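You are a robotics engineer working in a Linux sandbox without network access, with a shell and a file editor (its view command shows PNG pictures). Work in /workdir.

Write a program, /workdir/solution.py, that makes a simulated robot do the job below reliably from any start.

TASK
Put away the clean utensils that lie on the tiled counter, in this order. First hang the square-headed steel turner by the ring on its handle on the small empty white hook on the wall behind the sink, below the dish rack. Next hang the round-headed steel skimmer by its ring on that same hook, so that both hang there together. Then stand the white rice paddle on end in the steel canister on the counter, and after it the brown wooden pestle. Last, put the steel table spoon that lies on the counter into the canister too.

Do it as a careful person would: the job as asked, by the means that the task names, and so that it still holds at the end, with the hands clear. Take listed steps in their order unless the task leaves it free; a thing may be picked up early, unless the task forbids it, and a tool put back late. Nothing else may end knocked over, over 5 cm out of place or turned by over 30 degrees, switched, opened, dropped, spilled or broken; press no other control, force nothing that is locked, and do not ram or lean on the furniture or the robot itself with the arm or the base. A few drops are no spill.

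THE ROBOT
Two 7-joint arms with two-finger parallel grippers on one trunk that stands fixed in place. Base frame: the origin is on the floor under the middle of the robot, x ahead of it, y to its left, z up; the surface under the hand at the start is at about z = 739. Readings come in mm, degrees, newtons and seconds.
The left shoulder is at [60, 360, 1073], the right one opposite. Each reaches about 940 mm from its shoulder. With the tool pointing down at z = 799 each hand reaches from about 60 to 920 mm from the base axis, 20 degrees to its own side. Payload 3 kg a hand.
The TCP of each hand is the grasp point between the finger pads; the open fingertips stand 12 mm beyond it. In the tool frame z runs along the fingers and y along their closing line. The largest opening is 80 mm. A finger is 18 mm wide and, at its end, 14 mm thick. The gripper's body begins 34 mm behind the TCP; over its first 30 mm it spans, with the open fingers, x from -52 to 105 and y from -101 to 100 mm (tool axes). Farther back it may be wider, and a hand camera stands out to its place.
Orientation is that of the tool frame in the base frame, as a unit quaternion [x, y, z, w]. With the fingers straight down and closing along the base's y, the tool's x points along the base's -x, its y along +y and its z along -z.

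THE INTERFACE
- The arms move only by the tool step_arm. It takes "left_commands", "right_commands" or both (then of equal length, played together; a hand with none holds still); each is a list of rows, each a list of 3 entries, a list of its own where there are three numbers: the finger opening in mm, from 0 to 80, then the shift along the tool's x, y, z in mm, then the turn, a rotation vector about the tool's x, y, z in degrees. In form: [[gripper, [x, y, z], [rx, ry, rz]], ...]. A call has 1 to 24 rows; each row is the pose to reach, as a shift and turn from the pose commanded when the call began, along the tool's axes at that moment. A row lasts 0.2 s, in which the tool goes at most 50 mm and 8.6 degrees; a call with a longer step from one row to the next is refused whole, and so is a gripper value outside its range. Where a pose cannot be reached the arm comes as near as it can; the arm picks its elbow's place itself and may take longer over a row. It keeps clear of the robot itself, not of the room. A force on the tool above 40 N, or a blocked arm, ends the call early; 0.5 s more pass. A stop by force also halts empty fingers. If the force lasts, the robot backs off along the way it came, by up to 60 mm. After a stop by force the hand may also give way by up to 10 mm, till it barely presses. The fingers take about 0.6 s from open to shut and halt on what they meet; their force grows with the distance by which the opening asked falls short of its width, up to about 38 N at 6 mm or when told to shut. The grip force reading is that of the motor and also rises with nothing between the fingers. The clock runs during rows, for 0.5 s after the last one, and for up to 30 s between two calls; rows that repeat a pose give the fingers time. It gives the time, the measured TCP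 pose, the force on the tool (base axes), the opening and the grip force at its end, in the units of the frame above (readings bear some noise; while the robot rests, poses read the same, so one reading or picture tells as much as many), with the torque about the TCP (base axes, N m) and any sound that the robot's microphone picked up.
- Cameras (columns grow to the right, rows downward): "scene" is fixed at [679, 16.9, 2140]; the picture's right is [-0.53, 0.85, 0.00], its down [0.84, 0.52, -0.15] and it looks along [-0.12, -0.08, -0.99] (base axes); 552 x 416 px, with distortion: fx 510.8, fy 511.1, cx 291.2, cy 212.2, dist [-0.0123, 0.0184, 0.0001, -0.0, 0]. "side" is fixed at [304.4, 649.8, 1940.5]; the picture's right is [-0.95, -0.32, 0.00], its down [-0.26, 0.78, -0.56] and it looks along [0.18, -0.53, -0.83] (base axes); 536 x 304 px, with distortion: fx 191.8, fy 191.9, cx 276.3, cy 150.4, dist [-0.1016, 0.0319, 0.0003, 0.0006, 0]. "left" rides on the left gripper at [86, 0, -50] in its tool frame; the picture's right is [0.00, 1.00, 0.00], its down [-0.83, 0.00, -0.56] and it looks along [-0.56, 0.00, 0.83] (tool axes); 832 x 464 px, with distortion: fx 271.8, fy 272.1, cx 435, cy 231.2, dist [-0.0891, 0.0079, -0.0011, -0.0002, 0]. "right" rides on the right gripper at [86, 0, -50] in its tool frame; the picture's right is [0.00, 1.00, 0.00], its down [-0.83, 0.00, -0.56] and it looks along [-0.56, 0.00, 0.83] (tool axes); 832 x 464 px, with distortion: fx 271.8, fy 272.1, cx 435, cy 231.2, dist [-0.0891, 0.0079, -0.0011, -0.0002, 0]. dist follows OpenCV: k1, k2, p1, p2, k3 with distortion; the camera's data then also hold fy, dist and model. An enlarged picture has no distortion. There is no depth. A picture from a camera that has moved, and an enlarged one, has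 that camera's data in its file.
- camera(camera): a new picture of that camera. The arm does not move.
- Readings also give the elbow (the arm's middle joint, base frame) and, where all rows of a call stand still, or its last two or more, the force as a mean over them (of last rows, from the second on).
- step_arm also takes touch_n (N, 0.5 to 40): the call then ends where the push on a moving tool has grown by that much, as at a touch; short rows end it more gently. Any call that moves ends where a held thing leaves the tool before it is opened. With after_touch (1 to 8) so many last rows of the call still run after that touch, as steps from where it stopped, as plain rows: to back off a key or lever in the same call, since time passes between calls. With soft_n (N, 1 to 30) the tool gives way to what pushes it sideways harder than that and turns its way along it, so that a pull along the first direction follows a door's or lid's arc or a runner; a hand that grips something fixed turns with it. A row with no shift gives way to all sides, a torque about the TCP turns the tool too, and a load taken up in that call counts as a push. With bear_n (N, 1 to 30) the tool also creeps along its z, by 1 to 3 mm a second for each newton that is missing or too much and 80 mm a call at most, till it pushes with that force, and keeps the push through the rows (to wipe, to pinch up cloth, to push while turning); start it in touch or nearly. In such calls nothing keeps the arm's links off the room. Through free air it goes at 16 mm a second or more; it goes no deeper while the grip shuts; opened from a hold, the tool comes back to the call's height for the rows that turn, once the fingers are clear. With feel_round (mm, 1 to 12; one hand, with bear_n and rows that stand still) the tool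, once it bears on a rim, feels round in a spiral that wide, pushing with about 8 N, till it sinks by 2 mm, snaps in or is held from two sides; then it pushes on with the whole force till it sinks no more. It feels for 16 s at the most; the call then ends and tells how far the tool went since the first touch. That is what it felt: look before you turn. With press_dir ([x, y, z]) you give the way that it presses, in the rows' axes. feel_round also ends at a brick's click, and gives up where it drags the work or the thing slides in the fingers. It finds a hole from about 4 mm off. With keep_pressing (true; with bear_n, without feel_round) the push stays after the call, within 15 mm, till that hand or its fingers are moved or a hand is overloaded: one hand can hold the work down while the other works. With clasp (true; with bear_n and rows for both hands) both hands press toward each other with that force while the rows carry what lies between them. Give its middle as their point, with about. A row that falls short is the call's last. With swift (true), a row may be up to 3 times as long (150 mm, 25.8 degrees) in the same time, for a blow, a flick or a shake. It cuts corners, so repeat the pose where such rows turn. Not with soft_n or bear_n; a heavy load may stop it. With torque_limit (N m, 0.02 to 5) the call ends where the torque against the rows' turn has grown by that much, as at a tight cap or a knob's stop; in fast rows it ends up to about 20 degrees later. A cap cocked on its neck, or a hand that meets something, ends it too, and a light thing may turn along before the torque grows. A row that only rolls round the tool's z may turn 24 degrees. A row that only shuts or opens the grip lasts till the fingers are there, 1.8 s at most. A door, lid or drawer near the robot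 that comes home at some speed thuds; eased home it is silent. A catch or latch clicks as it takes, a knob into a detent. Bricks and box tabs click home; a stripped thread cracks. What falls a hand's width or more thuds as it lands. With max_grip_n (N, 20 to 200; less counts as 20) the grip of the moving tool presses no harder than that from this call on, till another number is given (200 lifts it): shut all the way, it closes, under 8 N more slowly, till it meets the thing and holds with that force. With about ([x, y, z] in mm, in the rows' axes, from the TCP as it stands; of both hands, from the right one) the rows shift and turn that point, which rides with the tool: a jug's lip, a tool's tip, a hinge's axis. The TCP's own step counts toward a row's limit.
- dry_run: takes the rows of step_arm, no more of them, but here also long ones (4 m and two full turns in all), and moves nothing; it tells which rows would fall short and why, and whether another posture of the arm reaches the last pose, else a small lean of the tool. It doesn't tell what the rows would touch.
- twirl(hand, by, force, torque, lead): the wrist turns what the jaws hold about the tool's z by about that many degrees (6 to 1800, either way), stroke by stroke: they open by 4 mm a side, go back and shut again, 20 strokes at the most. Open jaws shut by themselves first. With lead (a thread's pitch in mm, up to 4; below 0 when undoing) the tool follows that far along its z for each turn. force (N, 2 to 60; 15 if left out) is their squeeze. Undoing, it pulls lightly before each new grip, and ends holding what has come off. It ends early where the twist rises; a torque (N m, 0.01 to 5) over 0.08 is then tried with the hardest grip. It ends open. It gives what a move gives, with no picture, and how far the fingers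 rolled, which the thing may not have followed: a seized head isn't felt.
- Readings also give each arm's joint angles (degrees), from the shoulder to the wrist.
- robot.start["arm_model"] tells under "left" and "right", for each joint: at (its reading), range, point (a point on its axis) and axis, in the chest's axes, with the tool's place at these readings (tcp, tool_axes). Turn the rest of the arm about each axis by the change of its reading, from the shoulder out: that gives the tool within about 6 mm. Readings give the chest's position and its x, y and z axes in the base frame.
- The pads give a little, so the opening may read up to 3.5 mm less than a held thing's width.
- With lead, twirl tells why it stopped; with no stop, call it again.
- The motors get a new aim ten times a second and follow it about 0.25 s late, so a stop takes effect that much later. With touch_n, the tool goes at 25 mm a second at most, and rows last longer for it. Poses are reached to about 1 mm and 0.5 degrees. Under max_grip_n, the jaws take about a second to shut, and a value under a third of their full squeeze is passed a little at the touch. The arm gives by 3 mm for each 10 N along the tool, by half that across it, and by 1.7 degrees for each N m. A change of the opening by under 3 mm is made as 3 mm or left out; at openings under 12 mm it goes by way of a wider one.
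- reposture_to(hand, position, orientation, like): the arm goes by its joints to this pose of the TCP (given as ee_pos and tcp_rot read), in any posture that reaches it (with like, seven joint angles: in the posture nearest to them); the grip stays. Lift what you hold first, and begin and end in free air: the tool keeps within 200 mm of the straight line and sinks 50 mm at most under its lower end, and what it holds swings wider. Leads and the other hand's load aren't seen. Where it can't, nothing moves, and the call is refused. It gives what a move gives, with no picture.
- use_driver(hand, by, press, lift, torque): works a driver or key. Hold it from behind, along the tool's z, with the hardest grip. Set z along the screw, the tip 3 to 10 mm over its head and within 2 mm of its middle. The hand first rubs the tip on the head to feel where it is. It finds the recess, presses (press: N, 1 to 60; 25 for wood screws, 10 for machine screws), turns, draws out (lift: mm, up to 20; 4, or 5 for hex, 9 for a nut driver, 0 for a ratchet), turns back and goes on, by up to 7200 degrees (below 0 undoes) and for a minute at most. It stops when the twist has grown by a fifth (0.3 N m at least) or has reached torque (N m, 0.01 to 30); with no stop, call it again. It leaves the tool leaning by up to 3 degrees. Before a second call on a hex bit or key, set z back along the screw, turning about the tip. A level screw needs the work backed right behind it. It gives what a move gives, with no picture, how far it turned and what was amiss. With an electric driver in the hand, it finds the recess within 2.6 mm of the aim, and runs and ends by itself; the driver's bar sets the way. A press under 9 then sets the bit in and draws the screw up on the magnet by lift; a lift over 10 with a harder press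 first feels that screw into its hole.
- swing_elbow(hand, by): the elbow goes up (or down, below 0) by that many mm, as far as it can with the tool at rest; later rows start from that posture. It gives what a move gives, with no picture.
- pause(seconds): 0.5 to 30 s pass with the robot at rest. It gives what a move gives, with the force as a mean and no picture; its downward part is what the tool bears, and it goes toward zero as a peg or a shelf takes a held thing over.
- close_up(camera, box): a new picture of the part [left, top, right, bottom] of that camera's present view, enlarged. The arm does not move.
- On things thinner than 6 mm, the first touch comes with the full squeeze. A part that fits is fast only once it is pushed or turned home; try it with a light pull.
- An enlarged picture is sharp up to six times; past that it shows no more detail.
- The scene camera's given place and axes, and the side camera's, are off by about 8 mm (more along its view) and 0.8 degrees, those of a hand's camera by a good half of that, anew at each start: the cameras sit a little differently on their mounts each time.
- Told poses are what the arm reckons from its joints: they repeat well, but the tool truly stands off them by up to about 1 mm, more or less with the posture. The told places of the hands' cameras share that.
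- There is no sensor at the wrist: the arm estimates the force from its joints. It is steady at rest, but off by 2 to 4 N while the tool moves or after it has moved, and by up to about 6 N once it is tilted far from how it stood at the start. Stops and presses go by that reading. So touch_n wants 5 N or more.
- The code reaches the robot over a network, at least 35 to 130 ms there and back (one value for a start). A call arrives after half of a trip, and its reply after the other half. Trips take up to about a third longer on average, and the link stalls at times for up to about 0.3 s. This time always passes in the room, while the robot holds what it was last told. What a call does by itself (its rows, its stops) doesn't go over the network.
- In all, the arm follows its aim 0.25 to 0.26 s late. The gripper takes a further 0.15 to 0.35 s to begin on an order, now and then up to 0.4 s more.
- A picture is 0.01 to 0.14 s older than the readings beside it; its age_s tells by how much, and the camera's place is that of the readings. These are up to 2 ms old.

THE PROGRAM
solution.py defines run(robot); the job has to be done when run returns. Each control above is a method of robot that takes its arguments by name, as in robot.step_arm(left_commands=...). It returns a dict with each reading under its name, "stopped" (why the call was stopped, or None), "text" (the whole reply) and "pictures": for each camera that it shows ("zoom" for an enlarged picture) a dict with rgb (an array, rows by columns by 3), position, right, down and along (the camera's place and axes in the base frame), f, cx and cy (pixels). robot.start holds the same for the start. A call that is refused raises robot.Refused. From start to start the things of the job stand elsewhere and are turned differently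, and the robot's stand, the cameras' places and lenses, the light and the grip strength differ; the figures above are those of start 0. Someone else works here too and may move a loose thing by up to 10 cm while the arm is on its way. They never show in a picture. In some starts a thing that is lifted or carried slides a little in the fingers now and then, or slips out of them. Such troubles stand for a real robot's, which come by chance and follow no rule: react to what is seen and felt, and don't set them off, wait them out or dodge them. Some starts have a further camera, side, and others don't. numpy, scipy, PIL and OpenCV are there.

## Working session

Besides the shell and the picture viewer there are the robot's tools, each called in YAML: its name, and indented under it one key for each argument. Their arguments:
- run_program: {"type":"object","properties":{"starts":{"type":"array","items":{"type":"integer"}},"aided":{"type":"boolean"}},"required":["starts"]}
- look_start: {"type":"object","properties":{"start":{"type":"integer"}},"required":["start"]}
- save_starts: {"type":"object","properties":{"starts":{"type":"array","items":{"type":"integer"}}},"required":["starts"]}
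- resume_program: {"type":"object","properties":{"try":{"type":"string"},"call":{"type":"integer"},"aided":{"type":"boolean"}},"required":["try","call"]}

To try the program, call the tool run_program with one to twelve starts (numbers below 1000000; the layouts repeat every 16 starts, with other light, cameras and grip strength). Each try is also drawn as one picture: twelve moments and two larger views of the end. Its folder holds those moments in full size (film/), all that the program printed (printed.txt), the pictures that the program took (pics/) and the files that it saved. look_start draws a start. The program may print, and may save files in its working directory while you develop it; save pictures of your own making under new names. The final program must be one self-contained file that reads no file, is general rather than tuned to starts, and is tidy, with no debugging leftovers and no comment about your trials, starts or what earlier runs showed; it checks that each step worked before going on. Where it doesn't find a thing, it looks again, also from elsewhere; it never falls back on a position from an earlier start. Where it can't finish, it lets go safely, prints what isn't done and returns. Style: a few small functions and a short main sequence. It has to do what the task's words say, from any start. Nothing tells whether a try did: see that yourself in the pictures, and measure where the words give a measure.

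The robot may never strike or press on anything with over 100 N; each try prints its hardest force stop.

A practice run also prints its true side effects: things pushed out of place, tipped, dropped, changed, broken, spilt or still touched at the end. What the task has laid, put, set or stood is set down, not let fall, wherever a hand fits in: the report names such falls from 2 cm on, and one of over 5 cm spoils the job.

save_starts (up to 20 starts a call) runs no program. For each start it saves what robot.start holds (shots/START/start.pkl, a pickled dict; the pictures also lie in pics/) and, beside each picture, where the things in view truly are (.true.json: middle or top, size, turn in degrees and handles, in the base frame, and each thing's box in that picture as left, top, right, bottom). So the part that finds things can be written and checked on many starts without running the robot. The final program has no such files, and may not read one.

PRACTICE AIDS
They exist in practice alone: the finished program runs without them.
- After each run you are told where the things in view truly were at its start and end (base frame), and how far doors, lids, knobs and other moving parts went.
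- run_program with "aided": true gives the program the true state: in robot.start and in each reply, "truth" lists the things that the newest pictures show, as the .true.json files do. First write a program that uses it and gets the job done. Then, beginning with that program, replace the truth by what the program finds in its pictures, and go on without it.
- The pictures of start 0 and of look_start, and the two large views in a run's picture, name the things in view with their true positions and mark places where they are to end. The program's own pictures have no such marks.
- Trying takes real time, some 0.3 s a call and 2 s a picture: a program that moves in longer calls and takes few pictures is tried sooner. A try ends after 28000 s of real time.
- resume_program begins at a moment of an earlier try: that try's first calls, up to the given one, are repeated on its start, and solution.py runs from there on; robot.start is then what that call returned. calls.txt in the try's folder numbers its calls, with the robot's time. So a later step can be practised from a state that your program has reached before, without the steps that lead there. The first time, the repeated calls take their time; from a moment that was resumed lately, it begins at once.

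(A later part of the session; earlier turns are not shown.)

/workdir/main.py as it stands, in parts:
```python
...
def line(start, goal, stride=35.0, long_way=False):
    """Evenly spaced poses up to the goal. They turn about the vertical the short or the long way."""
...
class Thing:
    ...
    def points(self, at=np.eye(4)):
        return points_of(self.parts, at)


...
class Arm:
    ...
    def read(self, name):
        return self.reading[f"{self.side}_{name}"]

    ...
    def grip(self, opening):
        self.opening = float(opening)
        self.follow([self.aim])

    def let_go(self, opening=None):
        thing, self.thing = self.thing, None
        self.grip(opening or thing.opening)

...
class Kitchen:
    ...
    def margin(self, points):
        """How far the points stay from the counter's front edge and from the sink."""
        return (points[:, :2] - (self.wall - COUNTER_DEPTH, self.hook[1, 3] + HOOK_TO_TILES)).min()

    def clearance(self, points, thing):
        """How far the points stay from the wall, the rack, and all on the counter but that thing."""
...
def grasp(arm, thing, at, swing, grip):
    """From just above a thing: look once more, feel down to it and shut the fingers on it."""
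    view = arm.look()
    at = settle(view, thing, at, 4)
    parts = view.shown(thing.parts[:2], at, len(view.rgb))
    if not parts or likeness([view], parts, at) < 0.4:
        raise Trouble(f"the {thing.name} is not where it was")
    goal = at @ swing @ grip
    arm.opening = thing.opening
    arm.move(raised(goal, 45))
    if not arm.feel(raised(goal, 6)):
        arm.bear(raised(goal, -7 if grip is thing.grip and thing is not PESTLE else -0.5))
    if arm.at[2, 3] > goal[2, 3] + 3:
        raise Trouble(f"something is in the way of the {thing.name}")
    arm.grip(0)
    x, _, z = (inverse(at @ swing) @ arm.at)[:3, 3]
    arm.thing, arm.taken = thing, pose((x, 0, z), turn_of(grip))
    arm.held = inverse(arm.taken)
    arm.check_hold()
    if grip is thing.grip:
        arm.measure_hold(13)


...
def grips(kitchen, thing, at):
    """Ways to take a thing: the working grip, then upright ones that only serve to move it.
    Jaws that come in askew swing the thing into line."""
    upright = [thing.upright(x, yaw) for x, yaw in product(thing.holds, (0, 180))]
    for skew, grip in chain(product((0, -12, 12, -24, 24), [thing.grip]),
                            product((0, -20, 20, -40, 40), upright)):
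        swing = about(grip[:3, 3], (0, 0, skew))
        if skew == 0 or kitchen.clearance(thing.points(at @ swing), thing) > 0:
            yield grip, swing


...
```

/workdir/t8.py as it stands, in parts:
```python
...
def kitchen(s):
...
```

```bash
cd /workdir; python3 t28.py; cat lg.sh; ls runs | tail -30; ./lg.sh 027 116 2>/dev/null | grep -n "grasp" | tail -30
```

```text
013_start28 paddle p0 skew -0 z 760.1 gap 0.0 LOST along -67 across -4 turn -9
013_start28 paddle p40 skew 12 z 754.1 gap 10.7 
014_start26 paddle p0 skew 0 z 760.0 gap 0.0 LOST along -76 across 7 turn -1
014_start26 paddle p0 skew 20 z 751.1 gap 10.9 
017_start36 paddle p40 skew -24 z 754.9 gap 10.7 3.1 0.5 -0.1 | -0.0 -0.4 -1.9 tilt 3/-0
017_start40 spoon p40 skew -12 z 754.5 gap 10.9 3.7 0.7 0.3 | -0.0 1.1 -2.5 tilt 4/-2
017_start47 spoon p40 skew -12 z 754.6 gap 10.9 2.8 -0.9 0.1 | 0.0 0.5 2.5 tilt 3/-2
019_start52 paddle p40 skew -24 z 755.1 gap 10.8 3.3 0.0 -0.0 | -0.0 -0.0 -0.3 tilt 9/-0
019_start52 spoon p7 skew 20 z 753.6 gap 11.0 
019_start56 spoon p40 skew 12 z 754.5 gap 10.6 2.2 -0.4 0.2 | 0.0 1.0 -0.8 tilt 4/-2
020_start50 paddle p40 skew -24 z 754.6 gap 11.0 1.2 2.3 0.0 | -0.0 0.2 -3.7 tilt 3/0
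020_start50 spoon p6 skew 20 z 753.1 gap 11.0 
020_start57 spoon p40 skew 12 z 754.7 gap 10.8 8.1 -1.1 1.0 | -0.0 4.1 -0.8 tilt 179/1
020_start58 paddle p40 skew -0 z 753.9 gap 0.0 LOST along 63 across -38 turn 1
020_start58 spoon p40 skew 12 z 754.5 gap 10.7 1.9 -0.8 0.2 | -0.0 0.7 -0.0 tilt 3/-3
020_start62 paddle p0 skew 0 z 751.8 gap 0.0 LOST along 57 across 73 turn 2
021_start68 paddle p40 skew -24 z 755.2 gap 10.8 4.9 -0.2 0.3 | -0.0 1.1 -3.4 tilt 3/2
021_start72 spoon p40 skew 24 z 754.7 gap 10.7 3.4 -0.3 0.0 | 0.0 0.2 3.9 tilt 4/-3
021_start74 paddle p40 skew -12 z 754.3 gap 10.8 6.9 -0.7 1.0 | -0.0 3.9 1.4 tilt 20/4
021_start74 spoon p40 skew 12 z 754.3 gap 11.2 2.1 -0.5 0.3 | 0.0 1.0 1.1 tilt 3/-2
021_start76 paddle p40 skew -0 z 754.3 gap 0.0 LOST along 50 across -56 turn 1
021_start79 spoon p40 skew -24 z 755.3 gap 10.9 6.9 0.2 0.2 | 0.0 0.8 -3.6 tilt 4/-2
027_start116 paddle p40 skew -24 z 755.4 gap 1.8 LOST
#!/bin/bash
# lg.sh run start [from] [to]
sed -e 's/stopped in row \([0-9]*\) ([a-z]* hand): /STOP\1 /' -e 's/the force on the tool changed by as much as was asked.*/touch/' -e 's/; the commanded.*one//' -e 's/, / /g' -e 's/  */ /g' runs/*$1_start$2/log.txt | cut -c1-190 | sed -n "${3:-1},${4:-\$}p"
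020_start62
021_start67
021_start68
021_start72
021_start74
021_start76
021_start79
022_start100
022_start101
022_start102
022_start103
022_start104
022_start105
023_start104
024_start70
024_start73
025_start106
025_start107
025_start108
025_start109
025_start110
025_start111
026_start112
026_start113
026_start114
026_start115
026_start116
026_start117
027_start116
028_start116
31: 57.6 like fetch>take>grasp turner v042 (349.7 -30.9 741.0 | 0.0 0.0 0.1) [0.84 0.96] 0.87 TRUE [-1.8 0.7 0. ] tilt 90/-0 age 0
32: 59.3 #43 r take>grasp>move (423.9 -30.9 799.3 | y-0.2) p34 [-21 56 59 116 -30 65 57] F [-2.6 0.0 -0.6] gap 40.0 
33: 62.7 #44 r take>grasp>feel (424.2 -30.3 760.1 | y0.3) p34 [-18 60 55 114 -32 63 56] F [-2.6 -0.3 -0.4] gap 40.0 
34: 65.9 #45 r grasp>bear>feel (424.2 -30.7 754.1 | y0.3) p34 [-18 60 54 114 -32 62 56] F [-1.0 -0.1 -0.5] gap 40.0 STOP13 touch
35: 67.8 #46 r grasp>bear>feel (423.9 -30.6 754.1 | y-0.1) p34 [-18 60 54 114 -32 62 56] F [-3.0 -0.5 0.7] gap 40.0 STOP7 touch
36: 68.6 #47 r grasp>bear>move (424.0 -30.5 754.1 | y-0.1) p34 [-18 60 54 114 -32 62 56] F [-2.9 -0.1 0.0] gap 40.0 
37: 69.8 #48 r take>grasp>grip (424.1 -31.0 754.1 | y-0.1) p34 [-18 60 54 114 -32 62 56] F [-2.2 -0.2 -1.2] gap 13.0 
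38: 69.8 like take>grasp>measure_hold turner v050 (350.0 -31.0 741.8 | -0.0 0.6 0.3) [0.74 0.92] 0.79 TRUE [-2.1 -0.5 0.4] tilt 90/1 age 0
80: 172.3 like fetch>take>grasp skimmer v094 (350.5 100.5 741.0 | 0.0 0.0 -0.6) [0.69 0.99] 0.77 TRUE [-2.1 0.6 0. ] tilt 90/-0 age 0
81: 174.1 #95 r take>grasp>move (425.8 100.5 799.2 | y-0.4) p34 [-2 64 57 96 -28 69 62] F [-2.4 0.5 -1.6] gap 40.7 
82: 177.5 #96 r take>grasp>feel (425.6 100.7 760.2 | y-0.4) p34 [0 67 54 94 -29 66 61] F [-3.0 0.1 -0.7] gap 40.7 
83: 180.8 #97 r grasp>bear>feel (426.4 100.1 754.0 | y-0.4) p34 [1 68 53 94 -29 66 61] F [-2.7 -0.7 -0.9] gap 40.7 STOP14 touch
84: 183.1 #98 r grasp>bear>feel (425.2 100.0 753.9 | y-0.9) p34 [1 68 53 94 -28 66 61] F [-2.6 0.6 -1.0] gap 40.7 STOP9 touch
85: 183.9 #99 r grasp>bear>move (425.3 100.1 753.9 | y-1.0) p34 [1 68 53 94 -28 66 61] F [-2.8 0.7 -1.0] gap 40.7 
86: 185.3 #100 r take>grasp>grip (425.3 100.1 753.9 | y-0.8) p34 [1 68 53 94 -28 66 61] F [-2.3 0.3 -1.2] gap 13.0 
87: 185.3 like take>grasp>measure_hold skimmer v102 (348.5 99.9 736.9 | -0.0 -3.1 0.4) [0.64 0.88] 0.70 TRUE [-0.1 -0.7 -2.2] tilt 90/-3 age 0
131: 291.1 like fetch>take>grasp paddle v145 (431.5 287.4 747.0 | -0.0 -0.0 -138.7) [0.98 0.86] 0.89 TRUE [-0.1 -0.2 -3. ] tilt 0/-0 age 0
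132: 292.7 #146 l take>grasp>move (420.9 278.6 798.7 | y17.2) p40 [0 22 6 135 14 61 12] F [-0.5 1.5 0.3] gap 38.1 
133: 295.9 #147 l take>grasp>feel (421.3 278.3 759.9 | y17.3) p40 [0 28 6 133 14 56 12] F [0.0 -1.0 1.9] gap 38.1 
134: 299.0 #148 l grasp>bear>feel (421.2 278.2 754.3 | y17.2) p40 [0 29 6 133 14 56 11] F [0.2 -0.1 2.3] gap 38.1 STOP13 touch
135: 301.1 #149 l grasp>bear>feel (420.9 278.1 754.4 | y17.1) p40 [0 30 6 133 14 56 11] F [0.1 0.1 2.0] gap 38.1 STOP7 touch
136: 301.9 #150 l grasp>bear>move (421.1 278.2 754.4 | y17.1) p40 [0 30 6 133 14 56 11] F [0.4 -0.1 1.5] gap 38.1 
137: 303.1 #151 l take>grasp>grip (421.7 278.6 755.4 | y17.3) p40 [0 29 6 133 14 56 11] F [0.6 0.8 5.3] gap 1.8 
```

```bash
cd /workdir; ls runs/028_start116; cat runs/028_start116/printed.txt | cut -c1-300; cat runs/028_start116/calls.txt | tail -12 | cut -c1-250; sed -n '148,153p' runs/027_start116/calls.txt | cut -c1-300; cat runs/028_start116/solution.py 2>/dev/null | tail -30
```

```text
calls.txt
film
film.png
pics
printed.txt
solution.py
before None ([360.0, 225.0, 744.0], -139.0, 0, [190.0, 55.0, 10.0])
30 (30.1, 0.1, [0.5, -0.1, 1.3]) ([360.0, 225.0, 744.0], -139.0, 0, [190.0, 55.0, 10.0])
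24 (24.2, 0.0, [0.7, -0.2, 1.1]) ([360.0, 225.0, 744.0], -139.0, 0, [190.0, 55.0, 10.0])
20 (20.0, 0.1, [0.8, -0.1, 1.0]) ([360.0, 226.0, 743.0], -139.0, 1, [190.0, 55.0, 10.0])
16 (15.4, 0.9, [0.8, -0.3, 1.5]) ([358.0, 227.0, 742.0], -141.0, 3, [190.0, 55.0, 10.0])
13 (11.9, 2.3, [0.7, -0.8, 1.3]) ([340.0, 254.0, 742.0], -164.0, 3, [190.0, 55.0, 10.0])
9 (11.0, 18.4, [0.7, -0.9, 1.3]) ([340.0, 254.0, 742.0], -164.0, 3, [190.0, 55.0, 10.0])
0 (10.8, 43.2, [0.8, -0.9, 1.3]) ([340.0, 254.0, 742.0], -164.0, 3, [190.0, 55.0, 10.0])
154 304.3 s step_arm
155 304.4 s camera
156 305.4 s step_arm
157 305.4 s camera
158 306.4 s step_arm
159 306.6 s camera
160 307.8 s step_arm
161 307.9 s camera
162 308.9 s step_arm
163 309.0 s camera
164 310.0 s step_arm
165 310.1 s camera
148 299.0 s step_arm
149 301.1 s step_arm
150 301.9 s step_arm
151 303.1 s step_arm
152 304.7 s step_arm
153 310.1 s step_arm
def run(robot):
    def see(tag, r=None):
        t = [t for t in robot.camera(camera="left")["truth"] if t["name"] == "rice paddle"]
        print(tag, r and (r["left_finger_gap"], r["left_finger_force"], r["left_wrist_force"]), t and (t[0]["centre"], t[0]["yaw"], t[0]["tilt"], t[0].get("size")))
    see("before")
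    for o in (30, 24, 20, 16, 13, 9, 0):
        see(o, robot.step_arm(left_commands=[[o, [0, 0, 0], [0, 0, 0]]]))
```

```bash
cd /workdir; cat > solution.py <<'E'
def run(robot):
    def see(tag, r=None):
        t = [t for t in robot.camera(camera="left")["truth"] if t["name"] == "rice paddle"]
        print(tag, r and (r["t"], r["left_finger_gap"], r["left_finger_force"], r["left_wrist_force"]), t and (t[0]["centre"], t[0]["yaw"], t[0]["tilt"], t[0].get("size")))
    see("fast", robot.step_arm(left_commands=[[0, [0, 0, 0], [0, 0, 0]]]))
    robot.pause(seconds=1)
    see("after")
E
```

```text
(no output)
```

resume_program:
  try: "027_start116"
  call: 150
  aided: true

```text
start 116: the program ran to its end; ended at 305 s after 4 calls; force stops 0; side effects: rice paddle is still touched; picture: runs/029_start116/film.png
truly, at the start (base frame, mm): steel turner middle [461.0, -30.0, 741.0], turned -90.0 degrees; white hook top [771.0, -454.0, 1175.0], turned -90.0 degrees; steel skimmer middle [463.0, 100.0, 741.0], turned -90.0 degrees; rice paddle middle [360.0, 225.0, 744.0], turned -139.0 degrees; rack pot top [606.0, 210.0, 743.0], turned 99.0 degrees; pestle middle [543.0, 413.0, 759.0], turned -90.0 degrees; table spoon middle [403.0, 541.0, 741.0], turned 43.0 degrees; steel canister middle [606.0, 210.0, 802.0], turned 99.0 degrees; rice bowl middle [660.0, -185.0, 1379.0], turned -90.0 degrees; rice bowl middle [660.0, -249.0, 1379.0], turned -90.0 degrees; rice bowl middle [660.0, -313.0, 1379.0], turned -90.0 degrees; rice bowl middle [660.0, -377.0, 1379.0], turned -90.0 degrees; steel dipper middle [752.0, 212.0, 1262.0], turned 0.0 degrees; towel loop middle [766.0, 122.0, 1381.0], turned -90.0 degrees; hand towel middle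 [762.0, 119.0, 1187.0], its own corners [[739.0, 165.0, 1139.0], [756.0, 54.0, 1051.0], [766.0, 122.0, 1367.0], [782.0, 164.0, 1130.0]], 19% lying open; small cup middle [620.0, -442.0, 1353.0], turned 110.0 degrees
truly, at the end (base frame, mm): steel turner middle [774.0, -454.0, 1056.0], turned 100.0 degrees; steel skimmer middle [769.0, -454.0, 1054.0], turned 99.0 degrees; rice paddle middle [340.0, 257.0, 763.0], turned -163.0 degrees; rack pot top [606.0, 210.0, 743.0], turned 99.0 degrees; pestle middle [543.0, 413.0, 759.0], turned -90.0 degrees; table spoon middle [403.0, 541.0, 741.0], turned 43.0 degrees; steel canister middle [606.0, 210.0, 802.0], turned 99.0 degrees; kitchen tap spout middle [686.0, -260.0, 976.0], turned to 0.0 degrees (shut -45.0, open 25.0); small cup middle [620.0, -442.0, 1353.0], turned 110.0 degrees; dish rag middle [692.0, 29.0, 763.0], its own corners [[717.0, 117.0, 742.0], [711.0, -19.0, 742.0], [732.0, -31.0, 844.0], [581.0, 100.0, 744.0]], 43% lying open; rice bowl middle [660.0, -313.0, 1379.0], turned -90.0 degrees; plastic colander middle [666.0, 570.0, 774.0], turned -90.0 degrees; rice bowl middle [660.0, -249.0, 1379.0], turned -90.0 degrees; rice bowl middle [660.0, -377.0, 1379.0], turned -90.0 degrees; rice bowl middle [660.0, -185.0, 1379.0], turned -90.0 degrees; round serving tray middle [770.0, -177.0, 990.0], turned -90.0 degrees
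truly, parts that move: kitchen tap spout turns from -45 (shut) to 25 (open) degrees: 0 at the start, 0 to 0 on the way, 0 at the end
fast (303.1, 1.8, 42.5, [0.7, 0.9, 5.2]) ([340.0, 257.0, 763.0], -163.0, 91, [190.0, 55.0, 10.0])
after None ([340.0, 257.0, 763.0], -163.0, 90, [190.0, 55.0, 10.0])
```

```bash
cd /workdir; cat > solution.py <<'E'
def run(robot):
    def see(tag, r=None):
        t = [t for t in robot.camera(camera="left")["truth"] if t["name"] == "rice paddle"]
        print(tag, r and (r["t"], r["left_finger_gap"], r["left_finger_force"], r["left_wrist_force"]), t and (t[0]["centre"], t[0]["yaw"], t[0]["tilt"], t[0].get("size")))
    see("rows", robot.step_arm(left_commands=[[o, [0, 0, 0], [0, 0, 0]] for o in (28, 24, 20, 16, 13, 9, 0)]))
    robot.pause(seconds=1)
    see("after")
E
```

```text
(no output)
```

resume_program:
  try: "027_start116"
  call: 150
  aided: true

```text
start 116: the program ran to its end; ended at 307 s after 4 calls; force stops 0; side effects: rice paddle is still touched; picture: runs/030_start116/film.png
truly, at the start (base frame, mm): steel turner middle [461.0, -30.0, 741.0], turned -90.0 degrees; white hook top [771.0, -454.0, 1175.0], turned -90.0 degrees; steel skimmer middle [463.0, 100.0, 741.0], turned -90.0 degrees; rice paddle middle [360.0, 225.0, 744.0], turned -139.0 degrees; rack pot top [606.0, 210.0, 743.0], turned 99.0 degrees; pestle middle [543.0, 413.0, 759.0], turned -90.0 degrees; table spoon middle [403.0, 541.0, 741.0], turned 43.0 degrees; steel canister middle [606.0, 210.0, 802.0], turned 99.0 degrees; rice bowl middle [660.0, -185.0, 1379.0], turned -90.0 degrees; rice bowl middle [660.0, -249.0, 1379.0], turned -90.0 degrees; rice bowl middle [660.0, -313.0, 1379.0], turned -90.0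 degrees; rice bowl middle [660.0, -377.0, 1379.0], turned -90.0 degrees; steel dipper middle [752.0, 212.0, 1262.0], turned 0.0 degrees; towel loop middle [766.0, 122.0, 1381.0], turned -90.0 degrees; hand towel middle [762.0, 119.0, 1187.0], its own corners [[739.0, 165.0, 1139.0], [756.0, 54.0, 1051.0], [766.0, 122.0, 1367.0], [782.0, 164.0, 1130.0]], 19% lying open; small cup middle [620.0, -442.0, 1353.0], turned 110.0 degrees
truly, at the end (base frame, mm): steel turner middle [774.0, -454.0, 1056.0], turned 100.0 degrees; steel skimmer middle [769.0, -454.0, 1054.0], turned 99.0 degrees; rice paddle middle [339.0, 255.0, 742.0], turned -165.0 degrees; rack pot top [606.0, 210.0, 743.0], turned 99.0 degrees; pestle middle [543.0, 413.0, 759.0], turned -90.0 degrees; table spoon middle [403.0, 541.0, 741.0], turned 43.0 degrees; steel canister middle [606.0, 210.0, 802.0], turned 99.0 degrees; kitchen tap spout middle [686.0, -260.0, 976.0], turned to 0.0 degrees (shut -45.0, open 25.0); small cup middle [620.0, -442.0, 1353.0], turned 110.0 degrees; dish rag middle [692.0, 29.0, 763.0], its own corners [[717.0, 117.0, 742.0], [711.0, -19.0, 742.0], [732.0, -31.0, 844.0], [581.0, 100.0, 744.0]], 43% lying open; rice bowl middle [660.0, -313.0, 1379.0], turned -90.0 degrees; plastic colander middle [666.0, 570.0, 774.0], turned -90.0 degrees; rice bowl middle [660.0, -249.0, 1379.0], turned -90.0 degrees; rice bowl middle [660.0, -377.0, 1379.0], turned -90.0 degrees; rice bowl middle [660.0, -185.0, 1379.0], turned -90.0 degrees; round serving tray middle [770.0, -177.0, 990.0], turned -90.0 degrees
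truly, parts that move: kitchen tap spout turns from -45 (shut) to 25 (open) degrees: 0 at the start, 0 to 0 on the way, 0 at the end
rows (305.1, 10.8, 39.6, [1.2, -0.3, 0.2]) ([339.0, 255.0, 742.0], -165.0, 3, [190.0, 55.0, 10.0])
after None ([339.0, 255.0, 742.0], -165.0, 3, [190.0, 55.0, 10.0])
```

```bash
cd /workdir; python3 t8.py > a.txt 2>&1; python3 - <<'E'
s=open('main.py').read()
s=s.replace('''    def let_go(self, opening=None):
''','''    def close_on(self, thing):
        """Shut the jaws in short steps, so that they do not flip a thing that lies askew."""
        for spare in range(16, -5, -4):
            self.grip(thing.width + spare)
        self.grip(0)

    def let_go(self, opening=None):
''')
s=s.replace('''    arm.grip(0)
    x, _, z''','''    arm.close_on(thing)
    x, _, z''')
s=s.replace('''    Jaws that come in askew swing the thing into line."""
    upright = [thing.upright(x, yaw) for x, yaw in product(thing.holds, (0, 180))]
''','''    Jaws that come in askew swing the thing into line; it must not swing out over an edge."""
    upright = [thing.upright(x, yaw) for x, yaw in product(thing.holds, (0, 180))]
    edge = min(0, kitchen.margin(thing.points(at)))
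''')
s=s.replace('''        if skew == 0 or kitchen.clearance(thing.points(at @ swing), thing) > 0:
''','''        swung = thing.points(at @ swing)
        if skew == 0 or (kitchen.clearance(swung, thing) > 0 and kitchen.margin(swung) >= edge):
''')
open('main.py','w').write(s)
E
diff main_v6.py main.py; python3 t8.py > b.txt 2>&1; cat t8.py | head -70; cat a.txt | cut -c1-220; echo; diff a.txt b.txt | cut -c1-220
```

```text
492a493,498
>     def close_on(self, thing):
>         """Shut the jaws in short steps, so that they do not flip a thing that lies askew."""
>         for spare in range(16, -5, -4):
>             self.grip(thing.width + spare)
>         self.grip(0)
> 
725c731
<     arm.grip(0)
---
>     arm.close_on(thing)
814c820
<     Jaws that come in askew swing the thing into line."""
---
>     Jaws that come in askew swing the thing into line; it must not swing out over an edge."""
815a822
>     edge = min(0, kitchen.margin(thing.points(at)))
819c826,827
<         if skew == 0 or kitchen.clearance(thing.points(at @ swing), thing) > 0:
---
>         swung = thing.points(at @ swing)
>         if skew == 0 or (kitchen.clearance(swung, thing) > 0 and kitchen.margin(swung) >= edge):
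from dev import *
import main
from kin import Model
ST=start(0)
class R:
    def __init__(s): s.start=ST
    def dry_run(s,**k): return {'text':''}
def kitchen(s):
    tr=truth(s); k=Kitchen(R()); hx,hy,_=np.add(tr['steel turner']['centre'],(310,-424,0)); k.hook=pose((hx-15,hy,1188))
    for arm,y in((k.left,900),(k.right,450)):
        arm.home=arm.aim=pointing((k.wall-340,hy+y,1060))
        q,e=Model(ST['arm_model'][arm.side]).ik(arm.home[:3,3],arm.home[:3,:3],arm.posture)
        arm.reading=dict(arm.reading); arm.reading[arm.side+'_joint angles']=q
    k.places={th:true_pose(s,th) for th in THINGS}
    g=block((k.wall-400,k.wall-120),(-100,900),(COUNTER,COUNTER)); g=g[(np.hypot(g[:,0]-(k.wall-126),g[:,1]-hy-1024)<108)|((g[:,0]>k.wall-210)&(abs(g[:,1]-hy-510)<60))]
    k.clutter[0]=np.c_[g+72*UP,np.zeros(len(g))]
    return k
def plan(k,thing):
    at=k.places[thing]; hy=k.hook[1,3]
    for grip,swing in grips(k,thing,at):
        if route(k,thing,at@swing,grip): sp=None if grip is thing.grip else (round(grip[0,3]),round(yaw_of(grip))); break
    else: return 'NONE'
    o='s%.0f '%yaw_of(swing)+('' if sp is None else str(sp))
    if sp:
        S=free_spots(k,thing)
        for a in S:
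            if route(k,thing,a,thing.grip) and route(k,thing,a,grip): o+='->(%.0f %.0f %.0f)'%(a[0,3]-k.wall,a[1,3]-hy-454,yaw_of(a)); break
        else: o+='->NOHANDY' if any(route(k,thing,a,grip) for a in S) else '->NOROOM'
    return o
if __name__=='__main__':
  for s in range(16):
    k=kitchen(s); out=[]; t0=time.time()
    for thing in THINGS[:5]:
        out.append(thing.name[-6:]+' '+plan(k,thing))
        k.done.append(thing); del k.places[thing]
    print(s,' | '.join(out),'%.1f'%(time.time()-t0))
0 turner s-0  | kimmer s-0  | paddle s-0 (90, 0)->(-447 379 45) | pestle s-0  | spoon s-0  2.1
1 turner s-0  | kimmer s-0  | paddle s-0 (90, 0)->(-430 231 90) | pestle s-40 (50, 0)->(-411 385 45) | spoon s-0  3.8
2 turner s-0  | kimmer s-0 (100, 0)->(-463 37 -20) | paddle s-0 (70, 0)->(-430 271 90) | pestle s-0  | spoon s-0  2.3
3 turner s-0  | kimmer s-0  | paddle s-0 (90, 0)->(-380 701 -90) | pestle s12  | spoon s-0  3.6
4 turner s-0  | kimmer s-0  | paddle s-0 (90, 0)->(-405 231 90) | pestle s12  | spoon s-0 (75, 0)->(-407 389 45) 6.0
5 turner s-0  | kimmer s-0  | paddle s-0 (90, 0)->(-417 633 -45) | pestle s-0  | spoon s-0  2.3
6 turner s-0  | kimmer s-0  | paddle s-0  | pestle s-0  | spoon s-0  0.4
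7 turner s-0  | kimmer s-0  | paddle s-0  | pestle s-0  | spoon s-0  0.4
8 turner s-0  | kimmer s-0  | paddle s-0 (90, 0)->(-447 379 45) | pestle s-0  | spoon s-24  5.3
9 turner s-0  | kimmer s-0  | paddle s-0  | pestle s-40 (50, 0)->(-411 385 45) | spoon s-0 (75, 0)->(-407 389 45) 3.7
10 turner s-0  | kimmer s-0 (20, 0)->(-463 37 -20) | paddle s-0 (90, 0)->(-447 379 45) | pestle s-0  | spoon s12  3.9
11 turner s-0  | kimmer s-0  | paddle s-0  | pestle s-0  | spoon s-0 (75, 0)->(-407 389 45) 1.3
12 turner s-0  | kimmer s-0  | paddle s-0 (90, 0)->(-430 231 90) | pestle s12  | spoon s-0 (75, 0)->(-407 389 45) 5.7
13 turner s-0  | kimmer s-0  | paddle s-0 (90, 0)->(-417 633 -45) | pestle s-0  | spoon s-0  2.0
14 turner s-0  | kimmer s-0  | paddle s-0 (90, 0)->(-405 271 90) | pestle s12  | spoon s-0 (75, 180)->(-407 389 45) 7.3
15 turner s-0  | kimmer s-0  | paddle s-0 (90, 0)->(-430 271 90) | pestle s-0  | spoon s-24  2.9

1,6c1,6
< 0 turner s-0  | kimmer s-0  | paddle s-0 (90, 0)->(-447 379 45) | pestle s-0  | spoon s-0  2.1
< 1 turner s-0  | kimmer s-0  | paddle s-0 (90, 0)->(-430 231 90) | pestle s-40 (50, 0)->(-411 385 45) | spoon s-0  3.8
< 2 turner s-0  | kimmer s-0 (100, 0)->(-463 37 -20) | paddle s-0 (70, 0)->(-430 271 90) | pestle s-0  | spoon s-0  2.3
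< 3 turner s-0  | kimmer s-0  | paddle s-0 (90, 0)->(-380 701 -90) | pestle s12  | spoon s-0  3.6
< 4 turner s-0  | kimmer s-0  | paddle s-0 (90, 0)->(-405 231 90) | pestle s12  | spoon s-0 (75, 0)->(-407 389 45) 6.0
< 5 turner s-0  | kimmer s-0  | paddle s-0 (90, 0)->(-417 633 -45) | pestle s-0  | spoon s-0  2.3
---
> 0 turner s-0  | kimmer s-0  | paddle s-0 (90, 0)->(-447 379 45) | pestle s-0  | spoon s-0  2.0
> 1 turner s-0  | kimmer s-0  | paddle s-0 (90, 0)->(-430 231 90) | pestle s-40 (50, 0)->(-411 385 45) | spoon s-0  4.2
> 2 turner s-0  | kimmer s-0 (100, 0)->(-463 37 -20) | paddle s-0 (70, 0)->(-430 271 90) | pestle s-0  | spoon s-0  2.2
> 3 turner s-0  | kimmer s-0  | paddle s-0 (90, 0)->(-380 701 -90) | pestle s12  | spoon s-0  2.9
> 4 turner s-0  | kimmer s-0  | paddle s-0 (90, 0)->(-405 231 90) | pestle s12  | spoon s-0 (75, 0)->(-407 389 45) 6.2
> 5 turner s-0  | kimmer s-0  | paddle s-0 (90, 0)->(-417 633 -45) | pestle s-0  | spoon s-0  2.0
8,16c8,16
< 7 turner s-0  | kimmer s-0  | paddle s-0  | pestle s-0  | spoon s-0  0.4
< 8 turner s-0  | kimmer s-0  | paddle s-0 (90, 0)->(-447 379 45) | pestle s-0  | spoon s-24  5.3
< 9 turner s-0  | kimmer s-0  | paddle s-0  | pestle s-40 (50, 0)->(-411 385 45) | spoon s-0 (75, 0)->(-407 389 45) 3.7
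< 10 turner s-0  | kimmer s-0 (20, 0)->(-463 37 -20) | paddle s-0 (90, 0)->(-447 379 45) | pestle s-0  | spoon s12  3.9
< 11 turner s-0  | kimmer s-0  | paddle s-0  | pestle s-0  | spoon s-0 (75, 0)->(-407 389 45) 1.3
< 12 turner s-0  | kimmer s-0  | paddle s-0 (90, 0)->(-430 231 90) | pestle s12  | spoon s-0 (75, 0)->(-407 389 45) 5.7
< 13 turner s-0  | kimmer s-0  | paddle s-0 (90, 0)->(-417 633 -45) | pestle s-0  | spoon s-0  2.0
< 14 turner s-0  | kimmer s-0  | paddle s-0 (90, 0)->(-405 271 90) | pestle s12  | spoon s-0 (75, 180)->(-407 389 45) 7.3
< 15 turner s-0  | kimmer s-0  | paddle s-0 (90, 0)->(-430 271 90) | pestle s-0  | spoon s-24  2.9
---
> 7 turner s-0  | kimmer s-0  | paddle s-0  | pestle s-0  | spoon s-0  0.3
> 8 turner s-0  | kimmer s-0  | paddle s-0 (90, 0)->(-447 379 45) | pestle s-0  | spoon s-24  5.0
> 9 turner s-0  | kimmer s-0  | paddle s-0  | pestle s-40 (50, 0)->(-411 385 45) | spoon s-0 (75, 0)->(-407 389 45) 3.6
> 10 turner s-0  | kimmer s-0 (20, 0)->(-463 37 -20) | paddle s-0 (90, 0)->(-447 379 45) | pestle s-0  | spoon s12  3.1
> 11 turner s-0  | kimmer s-0  | paddle s-0  | pestle s-0  | spoon s-0 (75, 0)->(-407 389 45) 1.4
> 12 turner s-0  | kimmer s-0  | paddle s-0 (90, 0)->(-430 231 90) | pestle s12  | spoon s-0 (75, 0)->(-407 389 45) 5.0
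> 13 turner s-0  | kimmer s-0  | paddle s-0 (90, 0)->(-417 633 -45) | pestle s-0  | spoon s-0  2.3
> 14 turner s-0  | kimmer s-0  | paddle s-0 (90, 0)->(-405 271 90) | pestle s12  | spoon s-0 (75, 180)->(-407 389 45) 4.9
> 15 turner s-0  | kimmer s-0  | paddle s-0 (90, 0)->(-430 271 90) | pestle s-0  | spoon s-24  2.8
```

```bash
cd /workdir; cp main.py main_v7.py; cat main.py tail.py > solution.py; awk 'length>110' main.py
```

```text
(no output)
```

run_program:
  starts: [116,74,79,52,72,49]
  aided: true

```text
start 116: the program ran to its end; ended at 683 s after 365 calls; force stops 0; side effects: none; picture: runs/031_start116/film.png
truly, at the start (base frame, mm): steel turner middle [461.0, -30.0, 741.0], turned -90.0 degrees; white hook top [771.0, -454.0, 1175.0], turned -90.0 degrees; steel skimmer middle [463.0, 100.0, 741.0], turned -90.0 degrees; rice paddle middle [360.0, 225.0, 744.0], turned -139.0 degrees; rack pot top [606.0, 210.0, 743.0], turned 99.0 degrees; pestle middle [543.0, 413.0, 759.0], turned -90.0 degrees; table spoon middle [403.0, 541.0, 741.0], turned 43.0 degrees; steel canister middle [606.0, 210.0, 802.0], turned 99.0 degrees; rice bowl middle [660.0, -185.0, 1379.0], turned -90.0 degrees; rice bowl middle [660.0, -249.0, 1379.0], turned -90.0 degrees; rice bowl middle [660.0, -313.0, 1379.0], turned -90.0 degrees; rice bowl middle [660.0, -377.0, 1379.0], turned -90.0 degrees; steel dipper middle [752.0, 212.0, 1262.0], turned 0.0 degrees; towel loop middle [766.0, 122.0, 1381.0], turned -90.0 degrees; hand towel middle [762.0, 119.0, 1187.0], its own corners [[739.0, 165.0, 1139.0], [756.0, 54.0, 1051.0], [766.0, 122.0, 1367.0], [782.0, 164.0, 1130.0]], 19% lying open; small cup middle [620.0, -442.0, 1353.0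], turned 110.0 degrees
truly, at the end (base frame, mm): steel turner middle [781.0, -454.0, 1057.0], turned 97.0 degrees; steel skimmer middle [771.0, -454.0, 1054.0], turned 103.0 degrees; rice paddle middle [636.0, 169.0, 836.0], turned 130.0 degrees; rack pot top [606.0, 210.0, 743.0], turned 99.0 degrees; pestle middle [628.0, 208.0, 829.0], turned -36.0 degrees; table spoon middle [596.0, 185.0, 808.0], turned 129.0 degrees; steel canister middle [606.0, 210.0, 802.0], turned 99.0 degrees; kitchen tap spout middle [686.0, -260.0, 976.0], turned to 0.0 degrees (shut -45.0, open 25.0); bag of garlic middle [689.0, 672.0, 1160.0], turned -90.0 degrees; hand towel middle [766.0, 485.0, 1158.0], its own corners [[751.0, 550.0, 1059.0], [764.0, 418.0, 1107.0], [775.0, 428.0, 1069.0], [785.0, 546.0, 1107.0]], 17% lying open; small cup middle [620.0, -442.0, 1353.0], turned 110.0 degrees; plastic colander middle [666.0, 570.0, 774.0], turned -90.0 degrees; rice bowl middle [660.0, -313.0, 1379.0], turned -90.0 degrees; rice bowl middle [660.0, -249.0, 1379.0], turned -90.0 degrees; rice bowl middle [660.0, -377.0, 1379.0], turned -90.0 degrees; steel dipper middle [752.0, 212.0, 1262.0], turned 0.0 degrees
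truly, parts that move: kitchen tap spout turns from -45 (shut) to 25 (open) degrees: 0 at the start, 0 to 0 on the way, 0 at the end; kitchen tap lever turns from 0 (shut) to 50 (open) degrees: 0 at the start, 0 to 0 on the way, 0 at the end
All five utensils are put away.

start 74: the program ran to its end; ended at 720 s after 413 calls; force stops 0; side effects: none; picture: runs/031_start74/film.png
truly, at the start (base frame, mm): steel turner middle [561.0, -30.0, 741.0], turned -90.0 degrees; white hook top [871.0, -454.0, 1175.0], turned -90.0 degrees; steel skimmer middle [563.0, 100.0, 741.0], turned -90.0 degrees; rice paddle middle [451.0, 376.0, 744.0], turned 94.0 degrees; rack pot top [574.0, 214.0, 743.0], turned 18.0 degrees; pestle middle [643.0, 413.0, 759.0], turned -90.0 degrees; table spoon middle [492.0, 574.0, 741.0], turned 35.0 degrees; steel canister middle [574.0, 214.0, 802.0], turned 18.0 degrees; rice bowl middle [760.0, -185.0, 1379.0], turned -90.0 degrees; rice bowl middle [760.0, -249.0, 1379.0], turned -90.0 degrees; rice bowl middle [760.0, -313.0, 1379.0], turned -90.0 degrees; steel dipper middle [852.0, 212.0, 1262.0], turned 0.0 degrees; hand towel middle [866.0, 485.0, 1158.0], its own corners [[851.0, 550.0, 1059.0], [864.0, 418.0, 1107.0], [875.0, 428.0, 1069.0], [885.0, 546.0, 1107.0]], 17% lying open; rice bowl middle [760.0, -377.0, 1379.0], turned -90.0 degrees; small cup middle [720.0, -442.0, 1353.0], turned 110.0 degrees; bag of garlic middle [789.0, 672.0, 1160.0], turned -90.0 degrees
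truly, at the end (base frame, mm): steel turner middle [878.0, -454.0, 1057.0], turned 99.0 degrees; white hook top [871.0, -454.0, 1175.0], turned -90.0 degrees; steel skimmer middle [865.0, -454.0, 1054.0], turned 103.0 degrees; rice paddle middle [596.0, 172.0, 833.0], turned 114.0 degrees; rack pot top [574.0, 214.0, 743.0], turned 18.0 degrees; pestle middle [595.0, 211.0, 829.0], turned -44.0 degrees; table spoon middle [552.0, 188.0, 814.0], turned 106.0 degrees; steel canister middle [574.0, 214.0, 802.0], turned 18.0 degrees; bag of garlic middle [789.0, 672.0, 1160.0], turned -90.0 degrees; hand towel middle [866.0, 485.0, 1158.0], its own corners [[851.0, 550.0, 1059.0], [864.0, 418.0, 1107.0], [875.0, 428.0, 1069.0], [885.0, 546.0, 1107.0]], 17% lying open; plastic colander middle [766.0, 570.0, 774.0], turned -90.0 degrees; steel dipper middle [852.0, 212.0, 1262.0], turned 0.0 degrees; kitchen tap spout middle [786.0, -260.0, 976.0], turned to 0.0 degrees (shut -45.0, open 25.0); small cup middle [720.0, -442.0, 1353.0], turned 110.0 degrees
truly, parts that move: kitchen tap spout turns from -45 (shut) to 25 (open) degrees: 0 at the start, 0 to 0 on the way, 0 at the end; kitchen tap lever turns from 0 (shut) to 50 (open) degrees: 0 at the start, 0 to 0 on the way, 0 at the end
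All five utensils are put away.

start 79: the program ran to its end; ended at 623 s after 335 calls; force stops 0; side effects: none; picture: runs/031_start79/film.png
truly, at the start (base frame, mm): steel turner middle [511.0, -80.0, 741.0], turned -90.0 degrees; white hook top [821.0, -504.0, 1175.0], turned -90.0 degrees; steel skimmer middle [513.0, 50.0, 741.0], turned -90.0 degrees; rice paddle middle [431.0, 183.0, 744.0], turned 154.0 degrees; rack pot top [633.0, 191.0, 743.0], turned 70.0 degrees; pestle middle [593.0, 363.0, 759.0], turned -90.0 degrees; table spoon middle [466.0, 473.0, 741.0], turned 12.0 degrees; steel canister middle [633.0, 191.0, 802.0], turned 70.0 degrees; rice bowl middle [710.0, -235.0, 1379.0], turned -90.0 degrees; rice bowl middle [710.0, -299.0, 1379.0], turned -90.0 degrees; rice bowl middle [710.0, -363.0, 1379.0], turned -90.0 degrees; steel dipper middle [802.0, 162.0, 1262.0], turned 0.0 degrees; towel loop middle [816.0, 72.0, 1381.0], turned -90.0 degrees; tea cup middle [750.0, -223.0, 1603.0], turned -90.0 degrees; rice bowl middle [715.0, -315.0, 1606.0], turned -90.0 degrees; small cup middle [670.0, -492.0, 1353.0], turned 110.0 degrees
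truly, at the end (base frame, mm): steel turner middle [831.0, -504.0, 1057.0], turned 97.0 degrees; white hook top [821.0, -504.0, 1175.0], turned -90.0 degrees; steel skimmer middle [819.0, -504.0, 1054.0], turned 99.0 degrees; rice paddle middle [658.0, 153.0, 833.0], turned 128.0 degrees; rack pot top [633.0, 191.0, 743.0], turned 70.0 degrees; pestle middle [654.0, 189.0, 829.0], turned -36.0 degrees; table spoon middle [624.0, 168.0, 806.0], turned 135.0 degrees; steel canister middle [633.0, 191.0, 802.0], turned 70.0 degrees; bag of garlic middle [739.0, 622.0, 1160.0], turned -90.0 degrees; hand towel middle [816.0, 435.0, 1158.0], its own corners [[801.0, 500.0, 1059.0], [814.0, 368.0, 1107.0], [825.0, 378.0, 1069.0], [835.0, 496.0, 1107.0]], 17% lying open; kitchen tap spout middle [736.0, -310.0, 976.0], turned to 0.0 degrees (shut -45.0, open 25.0); plastic colander middle [716.0, 520.0, 774.0], turned -90.0 degrees; steel dipper middle [802.0, 162.0, 1262.0], turned 0.0 degrees; rice bowl middle [710.0, -299.0, 1379.0], turned -90.0 degrees; rice bowl middle [710.0, -235.0, 1379.0], turned -90.0 degrees; small cup middle [670.0, -492.0, 1353.0], turned 110.0 degrees
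truly, parts that move: kitchen tap spout turns from -45 (shut) to 25 (open) degrees: 0 at the start, 0 to 0 on the way, 0 at the end; kitchen tap lever turns from 0 (shut) to 50 (open) degrees: 0 at the start, 0 to 0 on the way, 0 at the end
All five utensils are put away.

start 52: the program ran to its end; ended at 742 s after 399 calls; force stops 0; side effects: none; picture: runs/031_start52/film.png
truly, at the start (base frame, mm): steel turner middle [461.0, -30.0, 741.0], turned -90.0 degrees; white hook top [771.0, -454.0, 1175.0], turned -90.0 degrees; steel skimmer middle [463.0, 100.0, 741.0], turned -90.0 degrees; rice paddle middle [360.0, 225.0, 744.0], turned -139.0 degrees; rack pot top [606.0, 210.0, 743.0], turned 99.0 degrees; pestle middle [543.0, 413.0, 759.0], turned -90.0 degrees; table spoon middle [403.0, 541.0, 741.0], turned 43.0 degrees; steel canister middle [606.0, 210.0, 802.0], turned 99.0 degrees; rice bowl middle [660.0, -185.0, 1379.0], turned -90.0 degrees; rice bowl middle [660.0, -249.0, 1379.0], turned -90.0 degrees; steel dipper middle [752.0, 212.0, 1262.0], turned 0.0 degrees; rice bowl middle [660.0, -313.0, 1379.0], turned -90.0 degrees; hand towel middle [762.0, 119.0, 1187.0], its own corners [[739.0, 165.0, 1139.0], [756.0, 54.0, 1051.0], [766.0, 122.0, 1367.0], [782.0, 164.0, 1130.0]], 19% lying open; rice bowl middle [660.0, -377.0, 1379.0], turned -90.0 degrees; towel loop middle [766.0, 122.0, 1381.0], turned -90.0 degrees; small cup middle [620.0, -442.0, 1353.0], turned 110.0 degrees
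truly, at the end (base frame, mm): steel turner middle [779.0, -454.0, 1056.0], turned 99.0 degrees; white hook top [771.0, -454.0, 1175.0], turned -90.0 degrees; steel skimmer middle [769.0, -454.0, 1054.0], turned 99.0 degrees; rice paddle middle [633.0, 172.0, 833.0], turned 125.0 degrees; rack pot top [606.0, 210.0, 743.0], turned 99.0 degrees; pestle middle [628.0, 207.0, 829.0], turned -41.0 degrees; table spoon middle [584.0, 181.0, 814.0], turned 105.0 degrees; steel canister middle [606.0, 210.0, 802.0], turned 99.0 degrees; kitchen tap spout middle [686.0, -260.0, 976.0], turned to 0.0 degrees (shut -45.0, open 25.0); bag of garlic middle [689.0, 672.0, 1160.0], turned -90.0 degrees; hand towel middle [766.0, 485.0, 1158.0], its own corners [[751.0, 550.0, 1059.0], [764.0, 418.0, 1107.0], [775.0, 428.0, 1069.0], [785.0, 546.0, 1107.0]], 17% lying open; small cup middle [620.0, -442.0, 1353.0], turned 110.0 degrees; plastic colander middle [666.0, 570.0, 774.0], turned -90.0 degrees; rice bowl middle [660.0, -313.0, 1379.0], turned -90.0 degrees; rice bowl middle [660.0, -249.0, 1379.0], turned -90.0 degrees; steel dipper middle [752.0, 212.0, 1262.0], turned 0.0 degrees
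truly, parts that move: kitchen tap spout turns from -45 (shut) to 25 (open) degrees: 0 at the start, 0 to 0 on the way, 0 at the end; kitchen tap lever turns from 0 (shut) to 50 (open) degrees: 0 at the start, 0 to 0 on the way, 0 at the end
Trying again: the skimmer is not in the hand
All five utensils are put away.

start 72: the program ran to its end; ended at 608 s after 327 calls; force stops 0; side effects: none; picture: runs/031_start72/film.png
truly, at the start (base frame, mm): steel turner middle [511.0, -80.0, 741.0], turned -90.0 degrees; white hook top [821.0, -504.0, 1175.0], turned -90.0 degrees; steel skimmer middle [513.0, 50.0, 741.0], turned -90.0 degrees; rice paddle middle [400.0, 180.0, 744.0], turned -57.0 degrees; rack pot top [645.0, 174.0, 743.0], turned 137.0 degrees; pestle middle [593.0, 363.0, 759.0], turned -90.0 degrees; table spoon middle [406.0, 605.0, 741.0], turned 34.0 degrees; steel canister middle [645.0, 174.0, 802.0], turned 137.0 degrees; rice bowl middle [710.0, -235.0, 1379.0], turned -90.0 degrees; hand towel middle [816.0, 435.0, 1158.0], its own corners [[801.0, 500.0, 1059.0], [814.0, 368.0, 1107.0], [825.0, 378.0, 1069.0], [835.0, 496.0, 1107.0]], 17% lying open; steel dipper middle [802.0, 162.0, 1262.0], turned 0.0 degrees; rice bowl middle [710.0, -299.0, 1379.0], turned -90.0 degrees; rice bowl middle [710.0, -363.0, 1379.0], turned -90.0 degrees; bag of garlic middle [739.0, 622.0, 1160.0], turned -90.0 degrees; towel loop middle [816.0, 72.0, 1381.0], turned -90.0 degrees; hand towel middle [812.0, 69.0, 1187.0], its own corners [[789.0, 115.0, 1139.0], [806.0, 4.0, 1051.0], [816.0, 72.0, 1367.0], [832.0, 114.0, 1130.0]], 19% lying open
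truly, at the end (base frame, mm): steel turner middle [827.0, -504.0, 1056.0], turned 100.0 degrees; white hook top [821.0, -504.0, 1175.0], turned -90.0 degrees; steel skimmer middle [817.0, -504.0, 1054.0], turned 100.0 degrees; rice paddle middle [674.0, 136.0, 834.0], turned 127.0 degrees; rack pot top [645.0, 174.0, 743.0], turned 137.0 degrees; pestle middle [668.0, 173.0, 829.0], turned -27.0 degrees; table spoon middle [624.0, 146.0, 814.0], turned 105.0 degrees; steel canister middle [645.0, 174.0, 802.0], turned 137.0 degrees; bag of garlic middle [739.0, 622.0, 1160.0], turned -90.0 degrees; hand towel middle [816.0, 435.0, 1158.0], its own corners [[801.0, 500.0, 1059.0], [814.0, 368.0, 1107.0], [825.0, 378.0, 1069.0], [835.0, 496.0, 1107.0]], 17% lying open; kitchen tap spout middle [736.0, -310.0, 976.0], turned to 0.0 degrees (shut -45.0, open 25.0); plastic colander middle [716.0, 520.0, 774.0], turned -90.0 degrees; steel dipper middle [802.0, 162.0, 1262.0], turned 0.0 degrees; rice bowl middle [710.0, -299.0, 1379.0], turned -90.0 degrees; rice bowl middle [710.0, -235.0, 1379.0], turned -90.0 degrees; small cup middle [670.0, -492.0, 1353.0], turned 110.0 degrees
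truly, parts that move: kitchen tap spout turns from -45 (shut) to 25 (open) degrees: 0 at the start, 0 to 0 on the way, 0 at the end; kitchen tap lever turns from 0 (shut) to 50 (open) degrees: 0 at the start, 0 to 0 on the way, 0 at the end
Trying again: the rice paddle is not in the hand
All five utensils are put away.

start 49: the program ran to its end; ended at 812 s after 500 calls; force stops 0; side effects: none; picture: runs/031_start49/film.png
truly, at the start (base frame, mm): steel turner middle [611.0, -80.0, 741.0], turned -90.0 degrees; white hook top [921.0, -504.0, 1175.0], turned -90.0 degrees; steel skimmer middle [613.0, 50.0, 741.0], turned -90.0 degrees; rice paddle middle [515.0, 222.0, 744.0], turned -177.0 degrees; rack pot top [715.0, 213.0, 743.0], turned 31.0 degrees; pestle middle [693.0, 363.0, 759.0], turned -90.0 degrees; table spoon middle [536.0, 511.0, 741.0], turned 100.0 degrees; steel canister middle [715.0, 213.0, 802.0], turned 31.0 degrees; rice bowl middle [810.0, -235.0, 1379.0], turned -90.0 degrees; rice bowl middle [810.0, -299.0, 1379.0], turned -90.0 degrees; rice bowl middle [810.0, -363.0, 1379.0], turned -90.0 degrees; rice bowl middle [810.0, -427.0, 1379.0], turned -90.0 degrees; small cup middle [770.0, -492.0, 1353.0], turned 110.0 degrees; steel dipper middle [902.0, 162.0, 1262.0], turned 0.0 degrees; rice bowl middle [815.0, -315.0, 1606.0], turned -90.0 degrees; tea cup middle [850.0, -223.0, 1603.0], turned -90.0 degrees
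truly, at the end (base frame, mm): steel turner middle [931.0, -503.0, 1057.0], turned 105.0 degrees; white hook top [921.0, -504.0, 1175.0], turned -90.0 degrees; steel skimmer middle [916.0, -504.0, 1053.0], turned 105.0 degrees; rice paddle middle [751.0, 184.0, 833.0], turned 161.0 degrees; rack pot top [715.0, 213.0, 743.0], turned 31.0 degrees; pestle middle [736.0, 211.0, 829.0], turned -23.0 degrees; table spoon middle [710.0, 197.0, 803.0], turned 143.0 degrees; steel canister middle [715.0, 213.0, 802.0], turned 31.0 degrees; bag of garlic middle [839.0, 622.0, 1160.0], turned -90.0 degrees; hand towel middle [916.0, 435.0, 1158.0], its own corners [[901.0, 500.0, 1059.0], [914.0, 368.0, 1107.0], [925.0, 378.0, 1069.0], [935.0, 496.0, 1107.0]], 17% lying open; plastic colander middle [816.0, 520.0, 774.0], turned -90.0 degrees; steel dipper middle [902.0, 162.0, 1262.0], turned 0.0 degrees
truly, parts that move: kitchen tap spout turns from -45 (shut) to 25 (open) degrees: 0 at the start, 0 to 0 on the way, 0 at the end; kitchen tap lever turns from 0 (shut) to 50 (open) degrees: 0 at the start, 0 to 0 on the way, 0 at the end
Trying again: the turner is not in the hand
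Trying again: the skimmer is not in the hand
Trying again: the rice paddle is not in the hand
Trying again: the rice paddle is not in the hand
Trying again: the pestle has swung in the hand
All five utensils are put away.
```

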